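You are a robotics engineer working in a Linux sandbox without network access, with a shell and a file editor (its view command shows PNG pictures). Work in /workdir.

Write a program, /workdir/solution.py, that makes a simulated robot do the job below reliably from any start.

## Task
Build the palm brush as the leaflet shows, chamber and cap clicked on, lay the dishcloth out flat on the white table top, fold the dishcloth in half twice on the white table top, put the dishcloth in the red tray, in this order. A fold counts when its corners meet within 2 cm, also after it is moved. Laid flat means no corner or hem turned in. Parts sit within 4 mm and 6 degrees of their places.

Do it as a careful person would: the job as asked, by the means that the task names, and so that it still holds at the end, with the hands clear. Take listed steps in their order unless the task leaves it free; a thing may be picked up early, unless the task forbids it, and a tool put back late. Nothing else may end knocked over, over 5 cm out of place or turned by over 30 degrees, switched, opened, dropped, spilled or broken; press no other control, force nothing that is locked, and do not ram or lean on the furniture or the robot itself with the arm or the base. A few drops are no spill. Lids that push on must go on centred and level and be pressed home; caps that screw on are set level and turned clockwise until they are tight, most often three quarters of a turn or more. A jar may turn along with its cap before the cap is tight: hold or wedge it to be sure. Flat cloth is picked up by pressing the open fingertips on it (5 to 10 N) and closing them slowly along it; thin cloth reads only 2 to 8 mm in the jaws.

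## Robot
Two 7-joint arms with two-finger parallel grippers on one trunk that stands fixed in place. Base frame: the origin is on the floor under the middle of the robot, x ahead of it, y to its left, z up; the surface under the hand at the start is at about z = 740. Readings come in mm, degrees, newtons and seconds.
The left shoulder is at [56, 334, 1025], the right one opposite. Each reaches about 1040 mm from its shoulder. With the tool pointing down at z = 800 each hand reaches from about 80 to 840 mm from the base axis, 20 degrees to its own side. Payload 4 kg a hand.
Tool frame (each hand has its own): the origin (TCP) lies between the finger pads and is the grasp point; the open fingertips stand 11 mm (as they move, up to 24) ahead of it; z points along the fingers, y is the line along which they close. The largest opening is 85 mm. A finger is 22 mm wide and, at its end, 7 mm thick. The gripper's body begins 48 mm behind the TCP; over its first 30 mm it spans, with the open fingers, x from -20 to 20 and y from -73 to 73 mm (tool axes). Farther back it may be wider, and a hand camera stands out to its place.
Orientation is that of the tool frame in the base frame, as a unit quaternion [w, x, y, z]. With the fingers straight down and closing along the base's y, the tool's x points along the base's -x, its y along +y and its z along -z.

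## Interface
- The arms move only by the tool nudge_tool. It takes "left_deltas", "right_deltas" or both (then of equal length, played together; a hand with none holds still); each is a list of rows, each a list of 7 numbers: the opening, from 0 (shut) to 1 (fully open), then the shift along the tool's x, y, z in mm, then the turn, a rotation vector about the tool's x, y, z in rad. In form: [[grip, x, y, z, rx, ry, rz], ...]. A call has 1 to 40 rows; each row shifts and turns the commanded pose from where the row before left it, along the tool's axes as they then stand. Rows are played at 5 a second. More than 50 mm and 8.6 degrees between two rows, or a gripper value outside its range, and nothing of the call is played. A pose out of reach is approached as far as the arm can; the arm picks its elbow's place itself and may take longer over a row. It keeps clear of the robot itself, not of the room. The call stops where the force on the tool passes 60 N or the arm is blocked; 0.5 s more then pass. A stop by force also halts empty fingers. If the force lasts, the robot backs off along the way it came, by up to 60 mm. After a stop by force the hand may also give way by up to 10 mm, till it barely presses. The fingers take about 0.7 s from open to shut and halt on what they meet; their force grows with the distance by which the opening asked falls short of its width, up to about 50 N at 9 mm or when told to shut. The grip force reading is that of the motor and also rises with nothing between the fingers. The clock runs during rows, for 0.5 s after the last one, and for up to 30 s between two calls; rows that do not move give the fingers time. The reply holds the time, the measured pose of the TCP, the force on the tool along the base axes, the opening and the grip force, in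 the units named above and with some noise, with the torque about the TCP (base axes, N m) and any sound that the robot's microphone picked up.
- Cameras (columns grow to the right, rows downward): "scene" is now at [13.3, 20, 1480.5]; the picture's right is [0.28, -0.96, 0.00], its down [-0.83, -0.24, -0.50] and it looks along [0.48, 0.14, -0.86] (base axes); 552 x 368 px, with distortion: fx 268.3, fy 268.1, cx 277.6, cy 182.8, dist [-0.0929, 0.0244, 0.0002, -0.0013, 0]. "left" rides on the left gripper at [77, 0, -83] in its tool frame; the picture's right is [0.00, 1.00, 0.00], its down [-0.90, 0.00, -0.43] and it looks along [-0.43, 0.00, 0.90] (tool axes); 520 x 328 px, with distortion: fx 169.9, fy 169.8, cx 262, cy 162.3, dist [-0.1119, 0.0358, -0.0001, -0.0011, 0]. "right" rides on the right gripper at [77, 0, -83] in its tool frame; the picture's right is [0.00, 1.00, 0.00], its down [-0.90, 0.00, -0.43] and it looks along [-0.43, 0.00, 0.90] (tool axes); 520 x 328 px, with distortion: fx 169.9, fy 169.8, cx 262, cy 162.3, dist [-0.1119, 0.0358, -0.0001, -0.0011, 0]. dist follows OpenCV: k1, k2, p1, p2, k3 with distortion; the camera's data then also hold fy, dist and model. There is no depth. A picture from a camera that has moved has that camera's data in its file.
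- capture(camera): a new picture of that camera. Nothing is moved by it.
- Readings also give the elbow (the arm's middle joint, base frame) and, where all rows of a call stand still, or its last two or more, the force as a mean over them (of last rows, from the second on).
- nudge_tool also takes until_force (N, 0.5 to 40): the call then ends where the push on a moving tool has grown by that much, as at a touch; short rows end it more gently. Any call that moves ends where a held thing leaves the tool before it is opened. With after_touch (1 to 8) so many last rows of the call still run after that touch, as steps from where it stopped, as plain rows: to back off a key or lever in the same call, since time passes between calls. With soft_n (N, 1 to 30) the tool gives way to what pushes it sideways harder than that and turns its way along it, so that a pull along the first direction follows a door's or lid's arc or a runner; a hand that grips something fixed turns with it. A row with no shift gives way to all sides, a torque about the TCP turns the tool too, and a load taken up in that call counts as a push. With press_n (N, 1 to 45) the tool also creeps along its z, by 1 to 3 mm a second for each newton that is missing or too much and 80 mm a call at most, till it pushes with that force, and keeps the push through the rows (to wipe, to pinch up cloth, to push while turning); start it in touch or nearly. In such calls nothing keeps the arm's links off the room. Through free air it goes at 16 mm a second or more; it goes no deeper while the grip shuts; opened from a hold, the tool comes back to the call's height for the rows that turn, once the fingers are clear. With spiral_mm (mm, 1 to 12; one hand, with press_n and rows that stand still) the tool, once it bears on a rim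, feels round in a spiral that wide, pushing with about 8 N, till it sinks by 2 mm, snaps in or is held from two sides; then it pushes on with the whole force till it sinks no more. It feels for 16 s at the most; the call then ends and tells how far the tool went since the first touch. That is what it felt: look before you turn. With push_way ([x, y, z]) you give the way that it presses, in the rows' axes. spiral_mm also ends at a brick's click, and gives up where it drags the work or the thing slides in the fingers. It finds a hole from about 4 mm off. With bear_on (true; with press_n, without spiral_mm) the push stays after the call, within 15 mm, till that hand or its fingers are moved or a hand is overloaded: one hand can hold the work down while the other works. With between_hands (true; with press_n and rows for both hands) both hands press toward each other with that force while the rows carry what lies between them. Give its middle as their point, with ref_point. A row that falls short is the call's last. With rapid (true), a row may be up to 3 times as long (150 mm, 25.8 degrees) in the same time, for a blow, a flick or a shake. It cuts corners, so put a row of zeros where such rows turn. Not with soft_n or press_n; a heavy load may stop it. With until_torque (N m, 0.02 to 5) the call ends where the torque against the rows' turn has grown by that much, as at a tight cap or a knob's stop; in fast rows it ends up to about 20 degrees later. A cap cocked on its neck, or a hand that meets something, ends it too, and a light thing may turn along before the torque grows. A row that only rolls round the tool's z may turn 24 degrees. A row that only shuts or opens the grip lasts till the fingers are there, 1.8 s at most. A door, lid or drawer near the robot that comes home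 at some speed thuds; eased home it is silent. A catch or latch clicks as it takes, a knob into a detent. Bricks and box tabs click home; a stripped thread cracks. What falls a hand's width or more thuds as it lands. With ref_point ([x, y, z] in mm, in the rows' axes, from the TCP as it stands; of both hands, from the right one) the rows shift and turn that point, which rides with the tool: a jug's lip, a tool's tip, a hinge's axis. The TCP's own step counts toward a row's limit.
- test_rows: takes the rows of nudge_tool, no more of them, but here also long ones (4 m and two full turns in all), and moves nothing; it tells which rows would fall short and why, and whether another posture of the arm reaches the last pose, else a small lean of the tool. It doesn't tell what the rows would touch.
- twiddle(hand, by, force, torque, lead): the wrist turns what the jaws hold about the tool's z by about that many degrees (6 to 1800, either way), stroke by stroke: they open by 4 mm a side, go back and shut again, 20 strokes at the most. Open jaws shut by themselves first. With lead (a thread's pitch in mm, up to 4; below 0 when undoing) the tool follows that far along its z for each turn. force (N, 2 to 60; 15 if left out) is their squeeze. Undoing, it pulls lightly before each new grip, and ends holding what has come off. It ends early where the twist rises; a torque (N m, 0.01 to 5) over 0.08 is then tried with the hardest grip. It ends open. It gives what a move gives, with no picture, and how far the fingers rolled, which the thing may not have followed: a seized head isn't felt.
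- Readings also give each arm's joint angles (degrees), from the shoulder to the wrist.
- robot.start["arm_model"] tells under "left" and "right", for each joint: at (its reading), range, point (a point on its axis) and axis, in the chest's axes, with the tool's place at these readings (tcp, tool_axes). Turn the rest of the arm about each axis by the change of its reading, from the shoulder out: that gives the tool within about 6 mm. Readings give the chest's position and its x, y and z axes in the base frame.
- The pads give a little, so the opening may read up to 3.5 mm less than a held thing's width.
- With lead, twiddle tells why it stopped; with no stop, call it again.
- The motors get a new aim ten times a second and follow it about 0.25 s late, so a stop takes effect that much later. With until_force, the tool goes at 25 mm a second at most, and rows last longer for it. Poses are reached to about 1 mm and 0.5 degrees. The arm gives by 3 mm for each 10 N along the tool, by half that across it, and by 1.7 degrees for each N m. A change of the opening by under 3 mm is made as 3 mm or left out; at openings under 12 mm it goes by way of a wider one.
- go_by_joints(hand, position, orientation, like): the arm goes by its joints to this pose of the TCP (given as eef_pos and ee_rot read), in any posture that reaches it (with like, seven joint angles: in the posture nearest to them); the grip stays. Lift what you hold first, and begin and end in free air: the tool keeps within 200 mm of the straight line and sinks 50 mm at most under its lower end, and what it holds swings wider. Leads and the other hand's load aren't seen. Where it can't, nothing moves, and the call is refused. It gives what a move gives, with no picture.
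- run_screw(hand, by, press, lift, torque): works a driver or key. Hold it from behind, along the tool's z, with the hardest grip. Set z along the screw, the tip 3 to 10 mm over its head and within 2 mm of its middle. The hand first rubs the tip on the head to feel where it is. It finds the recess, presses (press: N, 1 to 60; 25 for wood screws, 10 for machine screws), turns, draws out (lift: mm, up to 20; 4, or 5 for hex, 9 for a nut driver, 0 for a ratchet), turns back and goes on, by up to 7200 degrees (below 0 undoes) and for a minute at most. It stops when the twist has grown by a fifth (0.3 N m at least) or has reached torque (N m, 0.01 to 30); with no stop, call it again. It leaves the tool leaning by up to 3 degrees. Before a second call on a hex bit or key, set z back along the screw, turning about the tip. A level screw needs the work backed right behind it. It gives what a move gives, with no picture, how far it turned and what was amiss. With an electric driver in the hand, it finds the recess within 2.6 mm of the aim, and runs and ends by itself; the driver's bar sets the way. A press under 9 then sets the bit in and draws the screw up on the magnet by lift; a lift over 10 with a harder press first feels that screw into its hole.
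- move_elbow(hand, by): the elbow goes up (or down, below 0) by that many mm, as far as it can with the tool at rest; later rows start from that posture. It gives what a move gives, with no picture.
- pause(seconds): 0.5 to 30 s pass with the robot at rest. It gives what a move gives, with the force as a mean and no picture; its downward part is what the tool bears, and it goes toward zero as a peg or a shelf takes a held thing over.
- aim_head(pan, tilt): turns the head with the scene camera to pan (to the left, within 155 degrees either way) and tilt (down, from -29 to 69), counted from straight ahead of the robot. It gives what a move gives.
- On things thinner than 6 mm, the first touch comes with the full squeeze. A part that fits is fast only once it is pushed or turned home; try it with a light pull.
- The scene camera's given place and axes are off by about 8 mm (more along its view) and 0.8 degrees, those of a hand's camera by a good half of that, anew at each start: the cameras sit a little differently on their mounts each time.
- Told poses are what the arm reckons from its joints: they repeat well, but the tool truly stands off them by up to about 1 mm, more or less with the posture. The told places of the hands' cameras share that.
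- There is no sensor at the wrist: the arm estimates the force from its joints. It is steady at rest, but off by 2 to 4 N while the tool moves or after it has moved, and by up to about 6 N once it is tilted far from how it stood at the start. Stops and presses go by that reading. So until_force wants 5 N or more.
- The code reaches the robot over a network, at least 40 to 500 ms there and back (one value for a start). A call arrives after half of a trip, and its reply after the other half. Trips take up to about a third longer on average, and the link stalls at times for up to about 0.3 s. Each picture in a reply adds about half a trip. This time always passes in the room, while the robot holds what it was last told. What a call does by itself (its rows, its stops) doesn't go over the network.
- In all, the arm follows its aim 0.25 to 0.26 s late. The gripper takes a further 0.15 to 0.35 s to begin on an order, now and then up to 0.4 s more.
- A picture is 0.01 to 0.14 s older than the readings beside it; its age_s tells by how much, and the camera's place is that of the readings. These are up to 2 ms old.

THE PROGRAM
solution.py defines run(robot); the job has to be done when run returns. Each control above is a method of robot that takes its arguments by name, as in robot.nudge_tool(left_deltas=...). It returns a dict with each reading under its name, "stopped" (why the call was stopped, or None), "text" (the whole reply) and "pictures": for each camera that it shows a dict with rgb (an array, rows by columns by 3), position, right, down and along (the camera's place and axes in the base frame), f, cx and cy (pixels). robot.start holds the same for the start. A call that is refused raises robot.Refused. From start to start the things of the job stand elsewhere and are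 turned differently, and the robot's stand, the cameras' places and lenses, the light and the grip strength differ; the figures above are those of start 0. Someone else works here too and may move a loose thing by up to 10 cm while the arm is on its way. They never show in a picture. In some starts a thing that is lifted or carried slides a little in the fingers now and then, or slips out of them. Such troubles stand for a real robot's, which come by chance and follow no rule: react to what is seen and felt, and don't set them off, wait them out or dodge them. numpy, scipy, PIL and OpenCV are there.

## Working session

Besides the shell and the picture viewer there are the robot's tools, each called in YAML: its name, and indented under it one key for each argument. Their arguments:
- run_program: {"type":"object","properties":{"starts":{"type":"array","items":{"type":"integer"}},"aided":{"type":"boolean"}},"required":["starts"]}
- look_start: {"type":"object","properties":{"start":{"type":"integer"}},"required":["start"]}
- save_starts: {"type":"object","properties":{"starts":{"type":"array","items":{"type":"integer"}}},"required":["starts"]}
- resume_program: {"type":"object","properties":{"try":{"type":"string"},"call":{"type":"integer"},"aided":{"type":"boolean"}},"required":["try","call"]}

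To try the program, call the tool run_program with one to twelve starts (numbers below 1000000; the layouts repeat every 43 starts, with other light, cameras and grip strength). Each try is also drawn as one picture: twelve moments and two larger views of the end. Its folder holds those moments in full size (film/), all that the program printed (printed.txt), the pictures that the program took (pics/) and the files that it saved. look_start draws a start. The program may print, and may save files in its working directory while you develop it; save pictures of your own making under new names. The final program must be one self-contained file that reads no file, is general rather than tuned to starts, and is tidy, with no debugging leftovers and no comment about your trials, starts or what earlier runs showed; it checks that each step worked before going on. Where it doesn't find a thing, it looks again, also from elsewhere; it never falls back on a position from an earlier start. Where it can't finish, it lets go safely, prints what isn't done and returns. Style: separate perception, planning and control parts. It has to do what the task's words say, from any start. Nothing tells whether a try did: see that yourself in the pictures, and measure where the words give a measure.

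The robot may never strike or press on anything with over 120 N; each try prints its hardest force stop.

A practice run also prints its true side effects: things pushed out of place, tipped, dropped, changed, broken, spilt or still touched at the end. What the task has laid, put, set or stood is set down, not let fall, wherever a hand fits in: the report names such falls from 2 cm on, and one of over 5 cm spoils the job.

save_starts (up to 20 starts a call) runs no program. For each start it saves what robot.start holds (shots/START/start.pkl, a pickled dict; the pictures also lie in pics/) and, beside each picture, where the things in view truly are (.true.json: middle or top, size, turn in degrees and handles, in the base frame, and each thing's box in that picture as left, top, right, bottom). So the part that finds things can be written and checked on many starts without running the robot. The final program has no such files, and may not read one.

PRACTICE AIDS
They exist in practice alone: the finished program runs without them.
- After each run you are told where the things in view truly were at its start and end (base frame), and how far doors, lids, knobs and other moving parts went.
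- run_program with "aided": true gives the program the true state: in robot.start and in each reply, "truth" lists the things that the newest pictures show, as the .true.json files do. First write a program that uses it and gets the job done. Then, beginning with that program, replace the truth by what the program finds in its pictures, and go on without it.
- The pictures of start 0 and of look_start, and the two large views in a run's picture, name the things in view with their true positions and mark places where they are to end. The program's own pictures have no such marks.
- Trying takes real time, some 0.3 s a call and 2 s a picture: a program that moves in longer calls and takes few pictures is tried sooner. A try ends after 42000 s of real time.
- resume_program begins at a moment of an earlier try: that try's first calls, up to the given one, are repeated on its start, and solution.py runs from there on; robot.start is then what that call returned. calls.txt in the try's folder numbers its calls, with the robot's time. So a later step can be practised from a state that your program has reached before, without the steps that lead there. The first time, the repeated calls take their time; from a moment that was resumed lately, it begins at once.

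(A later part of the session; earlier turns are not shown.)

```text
truly, at the start (base frame, mm): drip dish middle [638.0, -43.0, 756.0], turned 0.0 degrees; drain grid middle [689.0, 268.0, 748.0], turned 94.0 degrees; bristle head middle [630.0, 131.0, 758.0], turned 149.0 degrees; soap chamber middle [561.0, 266.0, 759.0], turned -68.0 degrees; push cap middle [647.0, 48.0, 750.0], turned -38.0 degrees; dishcloth middle [633.0, -224.0, 758.0], its own corners [[613.0, -194.0, 741.0], [594.0, -275.0, 741.0], [705.0, -326.0, 741.0], [727.0, -123.0, 741.0]], 34% lying open; white table top top [660.0, 200.0, 740.0], turned 90.0 degrees; set tray top [398.0, 61.0, 744.0], turned -99.0 degrees; sandal soap middle [505.0, 365.0, 749.0], turned -81.0 degrees; rose soap middle [420.0, 365.0, 749.0], turned -95.0 degrees; red tray middle [398.0, 61.0, 754.0], turned -99.0 degrees; sampler box right side middle [472.0, 464.0, 741.0], turned to -0.0 degrees (shut 90.0, open 0.0); sampler box right back ear middle [561.0, 464.0, 741.0], turned to 0.0 degrees (shut 90.0, open 0.0); sampler box right front ear middle [382.0, 464.0, 741.0], turned to -0.0 degrees (shut 90.0, open 0.0); sampler box right lid wing middle [648.0, 475.0, 741.0], turned to 0.0 degrees (shut 90.0, open 0.0); sampler box middle [472.0, 570.0, 741.0], turned -90.0 degrees
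truly, at the end (base frame, mm): drip dish middle [638.0, -43.0, 756.0], turned 0.0 degrees; bristle head middle [636.0, -42.0, 782.0], turned 144.0 degrees; soap chamber middle [636.0, -42.0, 812.0], turned -95.0 degrees; push cap middle [636.0, -42.0, 835.0], turned -46.0 degrees; dishcloth middle [397.0, 62.0, 748.0], its own corners [[472.0, 121.0, 749.0], [476.0, 123.0, 745.0], [476.0, 119.0, 747.0], [471.0, 126.0, 748.0]], 26% lying open; white table top top [660.0, 200.0, 740.0], turned 90.0 degrees; set tray top [398.0, 61.0, 744.0], turned -99.0 degrees; sampler box front wall middle [383.0, 570.0, 741.0], turned to -0.0 degrees (shut 90.0, open 0.0); sampler box wall top middle [355.0, 570.0, 741.0], turned to -0.0 degrees (shut 90.0, open 0.0); sampler box inner wall middle [328.0, 570.0, 741.0], turned to -0.0 degrees (shut 90.0, open 0.0); sampler box left front ear middle [382.0, 676.0, 741.0], turned to -0.0 degrees (shut 90.0, open 0.0); sampler box middle [472.0, 570.0, 741.0], turned -90.0 degrees; sampler box left side middle [472.0, 676.0, 741.0], turned to -0.0 degrees (shut 90.0, open 0.0); sampler box right front ear middle [382.0, 464.0, 741.0], turned to -0.0 degrees (shut 90.0, open 0.0); sampler box right side middle [472.0, 464.0, 741.0], turned to -0.0 degrees (shut 90.0, open 0.0); lemon soap middle [380.0, 775.0, 749.0], turned -102.0 degrees
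truly, parts that move: sampler box right side turns from 90 (shut) to 0 (open) degrees: -0 at the start, -0 to -0 on the way, -0 at the end; sampler box right back ear turns from 90 (shut) to 0 (open) degrees: 0 at the start, 0 to 0 on the way, 0 at the end; sampler box right front ear turns from 90 (shut) to 0 (open) degrees: -0 at the start, -0 to -0 on the way, -0 at the end; sampler box right lid wing turns from 90 (shut) to 0 (open) degrees: 0 at the start, 0 to 0 on the way, 0 at the end; sampler box front wall turns from 90 (shut) to 0 (open) degrees: -0 at the start, -0 to -0 on the way, -0 at the end; sampler box wall top turns from 90 (shut) to 0 (open) degrees: -0 at the start, -0 to -0 on the way, -0 at the end; sampler box inner wall turns from 90 (shut) to 0 (open) degrees: -0 at the start, -0 to -0 on the way, -0 at the end; sampler box left front ear turns from 90 (shut) to 0 (open) degrees: -0 at the start, -0 to -0 on the way, -0 at the end
The drain grid is in place.
fit the bristle head: the fingers missed the bristle head
The bristle head is in place.
The soap chamber is in place.
The push cap is in place.
The job is done.

start 1113: the program ran to its end; ended at 603 s after 312 calls; force stops 0; side effects: none; picture: runs/193_start1113/film.png
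truly, at the start (base frame, mm): drip dish middle [653.0, -66.0, 756.0], turned -45.0 degrees; drain grid middle [691.0, 199.0, 748.0], turned -116.0 degrees; bristle head middle [565.0, 40.0, 758.0], turned -108.0 degrees; soap chamber middle [571.0, 148.0, 759.0], turned 125.0 degrees; push cap middle [693.0, 85.0, 750.0], turned -165.0 degrees; dishcloth middle [616.0, -236.0, 760.0], its own corners [[564.0, -204.0, 741.0], [595.0, -302.0, 741.0], [704.0, -285.0, 741.0], [641.0, -103.0, 752.0]], 30% lying open; white table top top [660.0, 150.0, 740.0], turned 90.0 degrees; set tray top [385.0, 43.0, 744.0], turned -91.0 degrees; sandal soap middle [505.0, 315.0, 749.0], turned -81.0 degrees; rose soap middle [420.0, 315.0, 749.0], turned -95.0 degrees; sampler box right side middle [472.0, 414.0, 741.0], turned to -0.0 degrees (shut 90.0, open 0.0); sampler box right back ear middle [561.0, 414.0, 741.0], turned to 0.0 degrees (shut 90.0, open 0.0); sampler box right front ear middle [382.0, 414.0, 741.0], turned to -0.0 degrees (shut 90.0, open 0.0); sampler box right lid wing middle [648.0, 425.0, 741.0], turned to 0.0 degrees (shut 90.0, open 0.0); sampler box middle [472.0, 520.0, 741.0], turned -90.0 degrees; sampler box back wall middle [562.0, 520.0, 741.0], turned to -0.0 degrees (shut 90.0, open 0.0)
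truly, at the end (base frame, mm): drip dish middle [654.0, -66.0, 756.0], turned -45.0 degrees; bristle head middle [654.0, -66.0, 782.0], turned -120.0 degrees; soap chamber middle [654.0, -66.0, 812.0], turned 101.0 degrees; push cap middle [654.0, -66.0, 835.0], turned -178.0 degrees; dishcloth middle [386.0, 37.0, 748.0], its own corners [[451.0, 106.0, 750.0], [455.0, 106.0, 745.0], [458.0, 104.0, 748.0], [455.0, 106.0, 749.0]], 26% lying open; white table top top [660.0, 150.0, 740.0], turned 90.0 degrees; set tray top [385.0, 43.0, 744.0], turned -91.0 degrees; sampler box left front ear middle [382.0, 626.0, 741.0], turned to -0.0 degrees (shut 90.0, open 0.0); sampler box front wall middle [383.0, 520.0, 741.0], turned to -0.0 degrees (shut 90.0, open 0.0); sampler box left side middle [472.0, 626.0, 741.0], turned to -0.0 degrees (shut 90.0, open 0.0); sampler box wall top middle [355.0, 520.0, 741.0], turned to -0.0 degrees (shut 90.0, open 0.0); sampler box inner wall middle [328.0, 520.0, 741.0], turned to -0.0 degrees (shut 90.0, open 0.0); lemon soap middle [380.0, 725.0, 749.0], turned -102.0 degrees; sampler box middle [472.0, 520.0, 741.0], turned -90.0 degrees; neem soap middle [465.0, 725.0, 749.0], turned -88.0 degrees; sampler box left back ear middle [561.0, 626.0, 741.0], turned to 0.0 degrees (shut 90.0, open 0.0)
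truly, parts that move: sampler box right side turns from 90 (shut) to 0 (open) degrees: -0 at the start, -0 to -0 on the way, -0 at the end; sampler box right back ear turns from 90 (shut) to 0 (open) degrees: 0 at the start, 0 to 0 on the way, 0 at the end; sampler box right front ear turns from 90 (shut) to 0 (open) degrees: -0 at the start, -0 to -0 on the way, -0 at the end; sampler box right lid wing turns from 90 (shut) to 0 (open) degrees: 0 at the start, 0 to 0 on the way, 0 at the end; sampler box back wall turns from 90 (shut) to 0 (open) degrees: -0 at the start, -0 to -0 on the way, -0 at the end; sampler box left front ear turns from 90 (shut) to 0 (open) degrees: -0 at the start, -0 to -0 on the way, -0 at the end; sampler box front wall turns from 90 (shut) to 0 (open) degrees: -0 at the start, -0 to -0 on the way, -0 at the end; sampler box left side turns from 90 (shut) to 0 (open) degrees: -0 at the start, -0 to -0 on the way, -0 at the end
The drain grid is in place.
The bristle head is in place.
The soap chamber is in place.
The push cap is in place.
check the brush: the brush stood 1.9 mm off the middle
The job is done.

start 1114: the program ran to its end; ended at 569 s after 307 calls; force stops 0; side effects: none; picture: runs/193_start1114/film.png
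truly, at the start (base frame, mm): drip dish middle [594.0, 91.0, 756.0], turned 13.0 degrees; drain grid middle [707.0, 302.0, 748.0], turned 179.0 degrees; bristle head middle [583.0, 206.0, 758.0], turned 170.0 degrees; soap chamber middle [456.0, 205.0, 759.0], turned 176.0 degrees; push cap middle [545.0, -5.0, 750.0], turned -115.0 degrees; dishcloth middle [573.0, -196.0, 759.0], its own corners [[525.0, -152.0, 741.0], [523.0, -258.0, 743.0], [642.0, -277.0, 741.0], [658.0, -87.0, 741.0]], 32% lying open; white table top top [610.0, 200.0, 740.0], turned 90.0 degrees; set tray top [344.0, 52.0, 744.0], turned -88.0 degrees; sandal soap middle [455.0, 365.0, 749.0], turned -81.0 degrees; sampler box right back ear middle [511.0, 464.0, 741.0], turned to 0.0 degrees (shut 90.0, open 0.0); rose soap middle [370.0, 365.0, 749.0], turned -95.0 degrees; sampler box right side middle [422.0, 464.0, 741.0], turned to -0.0 degrees (shut 90.0, open 0.0); sampler box right lid wing middle [598.0, 475.0, 741.0], turned to 0.0 degrees (shut 90.0, open 0.0); sampler box right front ear middle [332.0, 464.0, 741.0], turned to -0.0 degrees (shut 90.0, open 0.0); sampler box back wall middle [511.0, 570.0, 741.0], turned to -0.0 degrees (shut 90.0, open 0.0); sampler box lid middle [595.0, 570.0, 741.0], turned to -0.0 degrees (shut 90.0, open 0.0)
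truly, at the end (base frame, mm): drip dish middle [596.0, 91.0, 756.0], turned 13.0 degrees; bristle head middle [596.0, 91.0, 782.0], turned 159.0 degrees; soap chamber middle [596.0, 91.0, 812.0], turned -177.0 degrees; push cap middle [596.0, 91.0, 835.0], turned -104.0 degrees; dishcloth middle [347.0, 48.0, 748.0], its own corners [[406.0, 124.0, 749.0], [412.0, 127.0, 745.0], [410.0, 123.0, 747.0], [406.0, 126.0, 747.0]], 26% lying open; white table top top [610.0, 200.0, 740.0], turned 90.0 degrees; set tray top [344.0, 52.0, 744.0], turned -88.0 degrees; sampler box middle [422.0, 570.0, 741.0], turned -90.0 degrees; sampler box front wall middle [333.0, 570.0, 741.0], turned to -0.0 degrees (shut 90.0, open 0.0); sampler box left side middle [422.0, 676.0, 741.0], turned to -0.0 degrees (shut 90.0, open 0.0); sampler box wall top middle [305.0, 570.0, 741.0], turned to -0.0 degrees (shut 90.0, open 0.0); sampler box left front ear middle [332.0, 676.0, 741.0], turned to -0.0 degrees (shut 90.0, open 0.0); sampler box inner wall middle [277.0, 570.0, 741.0], turned to -0.0 degrees (shut 90.0, open 0.0); sampler box back wall middle [511.0, 570.0, 741.0], turned to -0.0 degrees (shut 90.0, open 0.0); sampler box right side middle [422.0, 464.0, 741.0], turned to -0.0 degrees (shut 90.0, open 0.0); sampler box left back ear middle [511.0, 676.0, 741.0], turned to 0.0 degrees (shut 90.0, open 0.0)
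truly, parts that move: sampler box right back ear turns from 90 (shut) to 0 (open) degrees: 0 at the start, 0 to 0 on the way, 0 at the end; sampler box right side turns from 90 (shut) to 0 (open) degrees: -0 at the start, -0 to -0 on the way, -0 at the end; sampler box right lid wing turns from 90 (shut) to 0 (open) degrees: 0 at the start, 0 to 0 on the way, 0 at the end; sampler box right front ear turns from 90 (shut) to 0 (open) degrees: -0 at the start, -0 to -0 on the way, -0 at the end; sampler box back wall turns from 90 (shut) to 0 (open) degrees: -0 at the start, -0 to -0 on the way, -0 at the end; sampler box lid turns from 90 (shut) to 0 (open) degrees: -0 at the start, -0 to -0 on the way, -0 at the end; sampler box front wall turns from 90 (shut) to 0 (open) degrees: -0 at the start, -0 to -0 on the way, -0 at the end; sampler box left side turns from 90 (shut) to 0 (open) degrees: -0 at the start, -0 to -0 on the way, -0 at the end
The drain grid is in place.
The bristle head is in place.
The soap chamber is in place.
The push cap is in place.
check the brush: the brush stood 3.1 mm off the middle
The job is done.

start 1115: the program ran to its end; ended at 642 s after 309 calls; force stops 0; side effects: none; picture: runs/193_start1115/film.png
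truly, at the start (base frame, mm): drip dish middle [612.0, 316.0, 756.0], turned -161.0 degrees; drain grid middle [578.0, 13.0, 748.0], turned -63.0 degrees; bristle head middle [674.0, 145.0, 758.0], turned -109.0 degrees; soap chamber middle [594.0, 149.0, 759.0], turned -110.0 degrees; push cap middle [485.0, 209.0, 750.0], turned -12.0 degrees; dishcloth middle [545.0, -223.0, 758.0], its own corners [[465.0, -197.0, 742.0], [527.0, -296.0, 741.0], [671.0, -293.0, 744.0], [565.0, -73.0, 741.0]], 40% lying open; white table top top [610.0, 150.0, 740.0], turned 90.0 degrees; set tray top [363.0, 21.0, 744.0], turned -106.0 degrees; sandal soap middle [455.0, 315.0, 749.0], turned -81.0 degrees; rose soap middle [370.0, 315.0, 749.0], turned -95.0 degrees; sampler box right side middle [422.0, 414.0, 741.0], turned to -0.0 degrees (shut 90.0, open 0.0); sampler box right back ear middle [511.0, 414.0, 741.0], turned to 0.0 degrees (shut 90.0, open 0.0); sampler box right front ear middle [332.0, 414.0, 741.0], turned to -0.0 degrees (shut 90.0, open 0.0); sampler box right lid wing middle [598.0, 425.0, 741.0], turned to 0.0 degrees (shut 90.0, open 0.0); red tray middle [363.0, 21.0, 754.0], turned -106.0 degrees; sampler box middle [422.0, 520.0, 741.0], turned -90.0 degrees
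truly, at the end (base frame, mm): drip dish middle [613.0, 316.0, 756.0], turned -161.0 degrees; bristle head middle [612.0, 316.0, 782.0], turned -4.0 degrees; soap chamber middle [612.0, 316.0, 812.0], turned -93.0 degrees; push cap middle [612.0, 316.0, 835.0], turned 3.0 degrees; dishcloth middle [365.0, 16.0, 748.0], its own corners [[448.0, 59.0, 750.0], [451.0, 65.0, 745.0], [450.0, 64.0, 747.0], [453.0, 58.0, 748.0]], 26% lying open; white table top top [610.0, 150.0, 740.0], turned 90.0 degrees; set tray top [363.0, 21.0, 744.0], turned -106.0 degrees; sampler box left side middle [422.0, 626.0, 741.0], turned to -0.0 degrees (shut 90.0, open 0.0); sampler box left front ear middle [332.0, 626.0, 741.0], turned to -0.0 degrees (shut 90.0, open 0.0); sampler box middle [422.0, 520.0, 741.0], turned -90.0 degrees; sampler box front wall middle [333.0, 520.0, 741.0], turned to -0.0 degrees (shut 90.0, open 0.0); neem soap middle [415.0, 725.0, 749.0], turned -88.0 degrees; sampler box wall top middle [305.0, 520.0, 741.0], turned to -0.0 degrees (shut 90.0, open 0.0); lemon soap middle [330.0, 725.0, 749.0], turned -102.0 degrees; sampler box left back ear middle [511.0, 626.0, 741.0], turned to 0.0 degrees (shut 90.0, open 0.0); sampler box inner wall middle [277.0, 520.0, 741.0], turned to -0.0 degrees (shut 90.0, open 0.0)
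truly, parts that move: sampler box right side turns from 90 (shut) to 0 (open) degrees: -0 at the start, -0 to -0 on the way, -0 at the end; sampler box right back ear turns from 90 (shut) to 0 (open) degrees: 0 at the start, 0 to 0 on the way, 0 at the end; sampler box right front ear turns from 90 (shut) to 0 (open) degrees: -0 at the start, -0 to -0 on the way, -0 at the end; sampler box right lid wing turns from 90 (shut) to 0 (open) degrees: 0 at the start, 0 to 0 on the way, 0 at the end; sampler box left side turns from 90 (shut) to 0 (open) degrees: -0 at the start, -0 to -0 on the way, -0 at the end; sampler box left front ear turns from 90 (shut) to 0 (open) degrees: -0 at the start, -0 to -0 on the way, -0 at the end; sampler box front wall turns from 90 (shut) to 0 (open) degrees: -0 at the start, -0 to -0 on the way, -0 at the end; sampler box wall top turns from 90 (shut) to 0 (open) degrees: -0 at the start, -0 to -0 on the way, -0 at the end
The drain grid is in place.
The bristle head is in place.
The soap chamber is in place.
The push cap is in place.
check the brush: the brush stood 2.7 mm off the middle
The job is done.

start 1116: the program ran to its end; ended at 594 s after 313 calls; force stops 0; side effects: none; picture: runs/193_start1116/film.png
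truly, at the start (base frame, mm): drip dish middle [605.0, -2.0, 756.0], turned -178.0 degrees; drain grid middle [602.0, 272.0, 748.0], turned -75.0 degrees; bristle head middle [636.0, 95.0, 758.0], turned 168.0 degrees; soap chamber middle [632.0, 180.0, 759.0], turned -160.0 degrees; push cap middle [544.0, 160.0, 750.0], turned 72.0 degrees; dishcloth middle [565.0, -280.0, 759.0], its own corners [[508.0, -261.0, 741.0], [556.0, -351.0, 741.0], [691.0, -350.0, 741.0], [587.0, -133.0, 741.0]], 38% lying open; white table top top [610.0, 150.0, 740.0], turned 90.0 degrees; set tray top [383.0, 2.0, 744.0], turned -101.0 degrees; sandal soap middle [455.0, 315.0, 749.0], turned -81.0 degrees; rose soap middle [370.0, 315.0, 749.0], turned -95.0 degrees; sampler box right back ear middle [511.0, 414.0, 741.0], turned to 0.0 degrees (shut 90.0, open 0.0); sampler box right side middle [422.0, 414.0, 741.0], turned to -0.0 degrees (shut 90.0, open 0.0); red tray middle [383.0, 2.0, 754.0], turned -101.0 degrees; sampler box right lid wing middle [598.0, 425.0, 741.0], turned to 0.0 degrees (shut 90.0, open 0.0); sampler box right front ear middle [332.0, 414.0, 741.0], turned to -0.0 degrees (shut 90.0, open 0.0); sampler box back wall middle [511.0, 520.0, 741.0], turned to -0.0 degrees (shut 90.0, open 0.0)
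truly, at the end (base frame, mm): drip dish middle [606.0, -2.0, 756.0], turned -178.0 degrees; drain grid middle [606.0, -2.0, 756.0], turned -103.0 degrees; bristle head middle [605.0, -2.0, 782.0], turned 158.0 degrees; soap chamber middle [605.0, -2.0, 812.0], turned -176.0 degrees; push cap middle [605.0, -2.0, 835.0], turned 59.0 degrees; dishcloth middle [385.0, -2.0, 748.0], its own corners [[457.0, 58.0, 750.0], [468.0, 59.0, 745.0], [465.0, 59.0, 747.0], [459.0, 60.0, 748.0]], 26% lying open; white table top top [610.0, 150.0, 740.0], turned 90.0 degrees; set tray top [383.0, 2.0, 744.0], turned -101.0 degrees; sampler box left side middle [422.0, 626.0, 741.0], turned to -0.0 degrees (shut 90.0, open 0.0); sampler box left front ear middle [332.0, 626.0, 741.0], turned to -0.0 degrees (shut 90.0, open 0.0); sampler box middle [422.0, 520.0, 741.0], turned -90.0 degrees; sampler box front wall middle [333.0, 520.0, 741.0], turned to -0.0 degrees (shut 90.0, open 0.0); neem soap middle [415.0, 725.0, 749.0], turned -88.0 degrees; sampler box wall top middle [305.0, 520.0, 741.0], turned to -0.0 degrees (shut 90.0, open 0.0); sampler box left back ear middle [511.0, 626.0, 741.0], turned to 0.0 degrees (shut 90.0, open 0.0); lemon soap middle [330.0, 725.0, 749.0], turned -102.0 degrees
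truly, parts that move: sampler box right back ear turns from 90 (shut) to 0 (open) degrees: 0 at the start, 0 to 0 on the way, 0 at the end; sampler box right side turns from 90 (shut) to 0 (open) degrees: -0 at the start, -0 to -0 on the way, -0 at the end; sampler box right lid wing turns from 90 (shut) to 0 (open) degrees: 0 at the start, 0 to 0 on the way, 0 at the end; sampler box right front ear turns from 90 (shut) to 0 (open) degrees: -0 at the start, -0 to -0 on the way, -0 at the end; sampler box back wall turns from 90 (shut) to 0 (open) degrees: -0 at the start, -0 to -0 on the way, -0 at the end; sampler box left side turns from 90 (shut) to 0 (open) degrees: -0 at the start, -0 to -0 on the way, -0 at the end; sampler box left front ear turns from 90 (shut) to 0 (open) degrees: -0 at the start, -0 to -0 on the way, -0 at the end; sampler box front wall turns from 90 (shut) to 0 (open) degrees: -0 at the start, -0 to -0 on the way, -0 at the end
The drain grid is in place.
The bristle head is in place.
The soap chamber is in place.
The push cap is in place.
check the brush: the brush stood 1.8 mm off the middle
The job is done.

start 1117: the program ran to its end; ended at 616 s after 294 calls; force stops 0; side effects: none; picture: runs/193_start1117/film.png
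truly, at the start (base frame, mm): drip dish middle [555.0, -35.0, 756.0], turned 21.0 degrees; drain grid middle [585.0, 161.0, 748.0], turned -66.0 degrees; bristle head middle [485.0, 143.0, 758.0], turned -42.0 degrees; soap chamber middle [665.0, 266.0, 759.0], turned 179.0 degrees; push cap middle [642.0, -103.0, 750.0], turned -150.0 degrees; dishcloth middle [559.0, -301.0, 756.0], its own corners [[523.0, -296.0, 743.0], [530.0, -373.0, 741.0], [687.0, -387.0, 741.0], [607.0, -160.0, 741.0]], 40% lying open; white table top top [610.0, 100.0, 740.0], turned 90.0 degrees; set tray top [361.0, -27.0, 744.0], turned -86.0 degrees; sandal soap middle [455.0, 265.0, 749.0], turned -81.0 degrees; rose soap middle [370.0, 265.0, 749.0], turned -95.0 degrees; sampler box right side middle [422.0, 364.0, 741.0], turned to -0.0 degrees (shut 90.0, open 0.0); red tray middle [361.0, -27.0, 754.0], turned -86.0 degrees; sampler box right front ear middle [332.0, 364.0, 741.0], turned to -0.0 degrees (shut 90.0, open 0.0); sampler box right back ear middle [511.0, 364.0, 741.0], turned to 0.0 degrees (shut 90.0, open 0.0); sampler box right lid wing middle [598.0, 375.0, 741.0], turned to 0.0 degrees (shut 90.0, open 0.0); brush leaflet middle [840.0, -64.0, 873.0], turned -105.0 degrees
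truly, at the end (base frame, mm): drip dish middle [555.0, -35.0, 756.0], turned 21.0 degrees; drain grid middle [556.0, -36.0, 756.0], turned -81.0 degrees; bristle head middle [556.0, -34.0, 782.0], turned -54.0 degrees; soap chamber middle [556.0, -34.0, 812.0], turned 163.0 degrees; push cap middle [556.0, -34.0, 835.0], turned -172.0 degrees; dishcloth middle [366.0, -38.0, 748.0], its own corners [[426.0, 40.0, 749.0], [422.0, 44.0, 745.0], [420.0, 42.0, 747.0], [424.0, 43.0, 748.0]], 26% lying open; white table top top [610.0, 100.0, 740.0], turned 90.0 degrees; set tray top [361.0, -27.0, 744.0], turned -86.0 degrees; sampler box left side middle [422.0, 576.0, 741.0], turned to -0.0 degrees (shut 90.0, open 0.0); neem soap middle [415.0, 675.0, 749.0], turned -88.0 degrees; sampler box left front ear middle [332.0, 576.0, 741.0], turned to -0.0 degrees (shut 90.0, open 0.0); lemon soap middle [330.0, 675.0, 749.0], turned -102.0 degrees; pumice middle [500.0, 675.0, 749.0], turned -74.0 degrees; sampler box left back ear middle [511.0, 576.0, 741.0], turned to 0.0 degrees (shut 90.0, open 0.0); sampler box middle [422.0, 470.0, 741.0], turned -90.0 degrees; sampler box front wall middle [333.0, 470.0, 741.0], turned to -0.0 degrees (shut 90.0, open 0.0)
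truly, parts that move: sampler box right side turns from 90 (shut) to 0 (open) degrees: -0 at the start, -0 to -0 on the way, -0 at the end; sampler box right front ear turns from 90 (shut) to 0 (open) degrees: -0 at the start, -0 to -0 on the way, -0 at the end; sampler box right back ear turns from 90 (shut) to 0 (open) degrees: 0 at the start, 0 to 0 on the way, 0 at the end; sampler box right lid wing turns from 90 (shut) to 0 (open) degrees: 0 at the start, 0 to 0 on the way, 0 at the end; sampler box left side turns from 90 (shut) to 0 (open) degrees: -0 at the start, -0 to -0 on the way, -0 at the end; sampler box left front ear turns from 90 (shut) to 0 (open) degrees: -0 at the start, -0 to -0 on the way, -0 at the end; sampler box left back ear turns from 90 (shut) to 0 (open) degrees: 0 at the start, 0 to 0 on the way, 0 at the end; sampler box front wall turns from 90 (shut) to 0 (open) degrees: -0 at the start, -0 to -0 on the way, -0 at the end
The drain grid is in place.
The bristle head is in place.
The soap chamber is in place.
The push cap is in place.
The job is done.
```

```bash
cd /workdir && cmp solution.py src/solution_193.py && cmp solution.py runs/193_start1117/solution.py && echo same && python - <<'E'
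import numpy as np
from scipy.spatial.distance import pdist
C={1106:[478,115,749,480,118,745,481,116,746,476,118,748],
1107:[446,275,751,446,281,745,447,279,746,445,279,749],
1108:[486,137,750,487,140,745,486,137,747,489,139,748],
1109:[406,131,748,413,133,745,411,128,747,404,133,747],
1110:[469,107,749,473,104,745,472,102,747,469,107,747],
1111:[413,75,749,413,78,745,412,77,747,414,76,747],
1112:[472,121,749,476,123,745,476,119,747,471,126,748],
1113:[451,106,750,455,106,745,458,104,748,455,106,749],
1114:[406,124,749,412,127,745,410,123,747,406,126,747],
1115:[448,59,750,451,65,745,450,64,747,453,58,748],
1116:[457,58,750,468,59,745,465,59,747,459,60,748],
1117:[426,40,749,422,44,745,420,42,747,424,43,748]}
print({s:round(float(pdist(np.reshape(c,(4,3))).max()),1) for s,c in C.items()})
E
ls runs/193_start1106; python tools/stages.py 193 0 6 v/a193.png; python tools/stages.py 193 6 12 v/b193.png; grep -nE "open\(|pickle|truth|imwrite|savez|TODO|start [0-9]|run [0-9]" solution.py; grep -n "print(" solution.py
```

```text
same
{1106: 5.7, 1107: 8.5, 1108: 5.9, 1109: 9.2, 1110: 6.4, 1111: 5.0, 1112: 8.7, 1113: 7.5, 1114: 7.8, 1115: 8.4, 1116: 12.1, 1117: 6.9}
calls.txt
film
film.png
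pics
printed.txt
solution.py
193_start1106 flat [298. 294. 292. 296.] [0. 2. 9. 3.] 0.98
193_start1107 flat [300. 296. 296. 295.] [2. 4. 7. 4.] 1.0
193_start1108 flat [297. 293. 290. 294.] [ 2.  2. 10.  1.] 0.97
193_start1109 flat [295. 296. 297. 296.] [4. 3. 7. 3.] 0.99
193_start1110 flat [296. 293. 293. 294.] [2. 2. 7. 2.] 0.98
193_start1111 flat [300. 293. 293. 294.] [3. 3. 8. 3.] 0.98
193_start1112 flat [297. 292. 292. 295.] [2. 3. 7. 4.] 0.97
193_start1113 flat [295. 295. 295. 293.] [ 2.  3. 10.  1.] 0.99
193_start1114 flat [299. 295. 300. 293.] [1. 0. 9. 2.] 0.99
193_start1115 flat [294. 294. 294. 291.] [1. 2. 9. 1.] 0.97
193_start1116 flat [301. 294. 290. 293.] [ 3.  3. 11.  1.] 0.97
193_start1117 flat [301. 295. 294. 295.] [0. 2. 8. 2.] 0.99
1103:    def footprint(self):
1124:    ranked = sorted(((1.5 * min(bench.room(lay.footprint()), 32) - 0.08 * norm(lay.centre - stroke.home)
1852:    print(text)
```

View /workdir/v/a193.png

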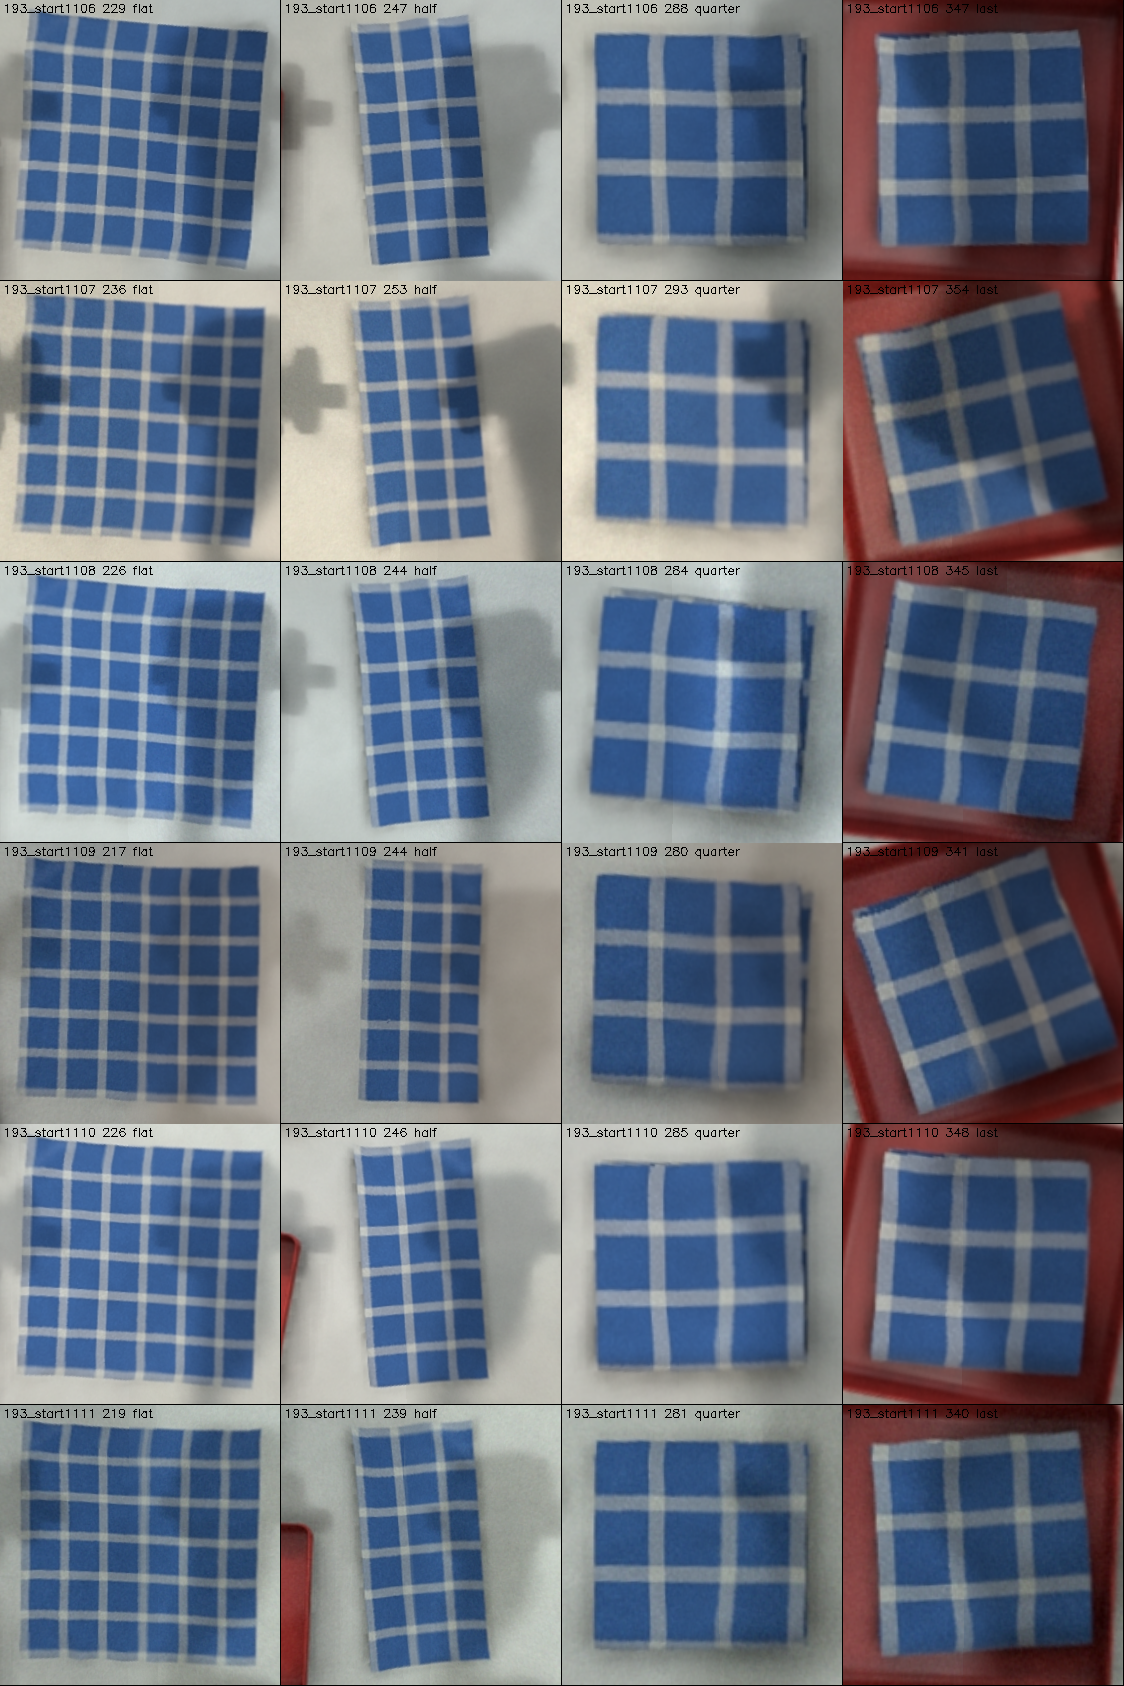

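View /workdir/v/b193.png

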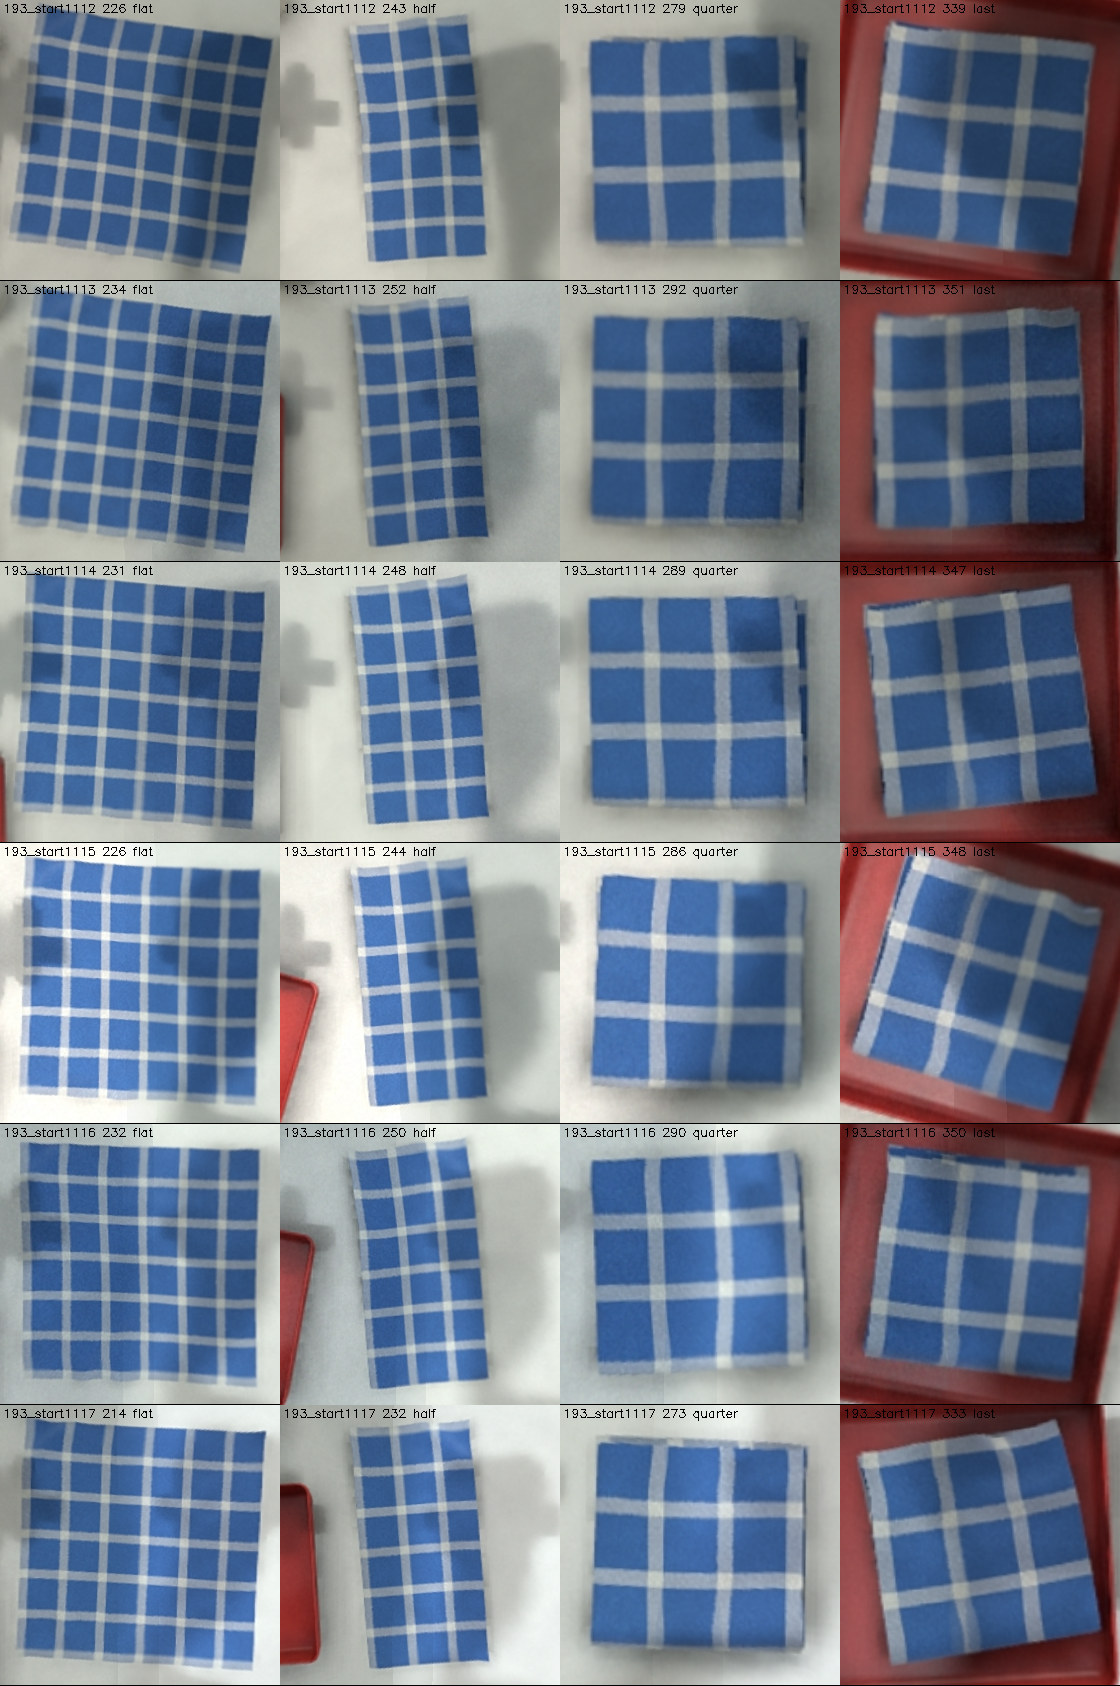

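View /workdir/runs/193_start1116/film.png

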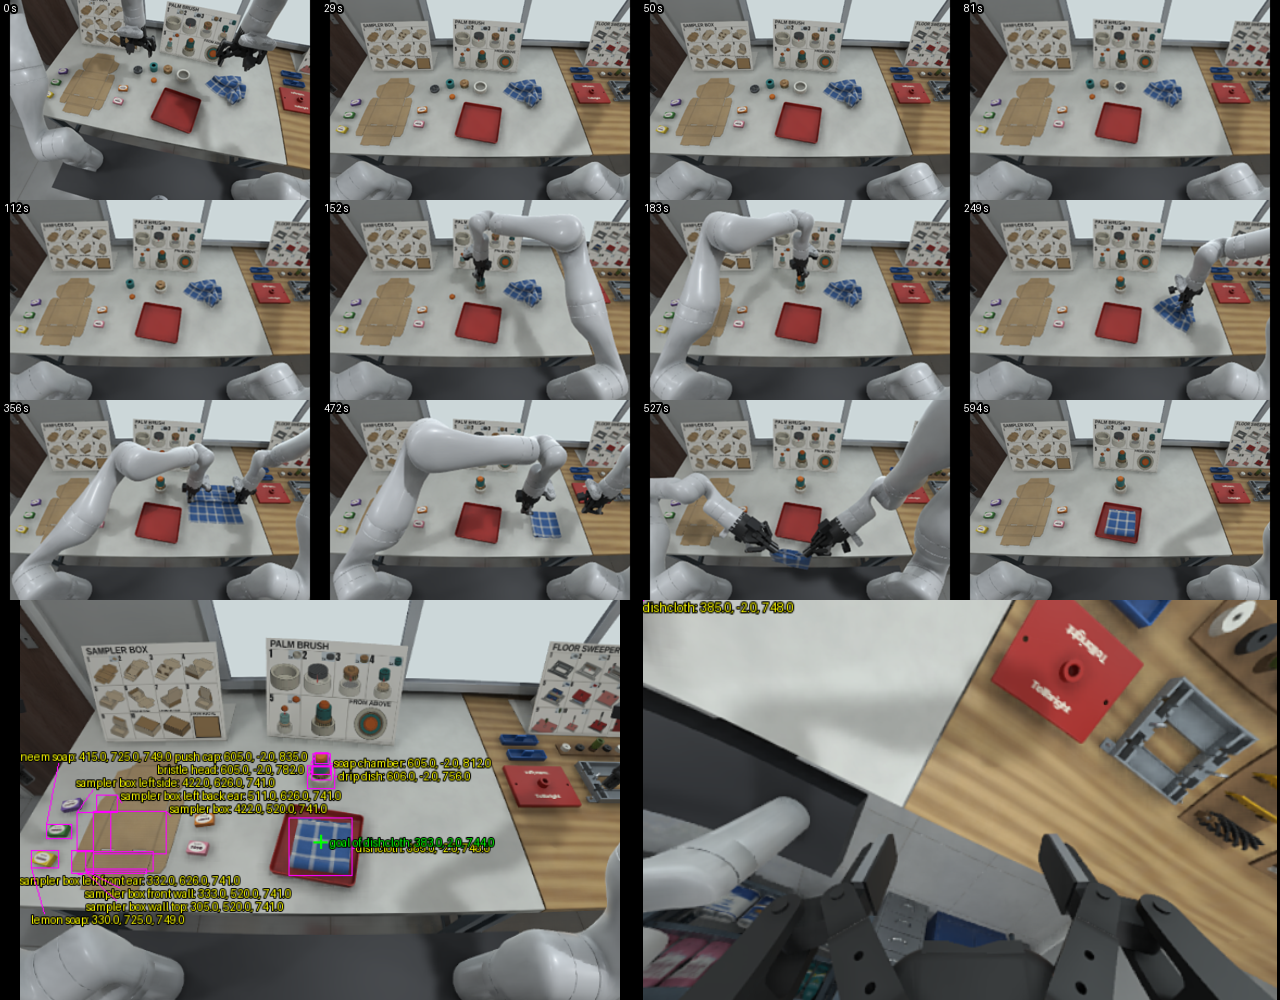

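```bash
cd /workdir; grep -l "off the middle" runs/193_start*/printed.txt | wc -l
```

```text
8
```

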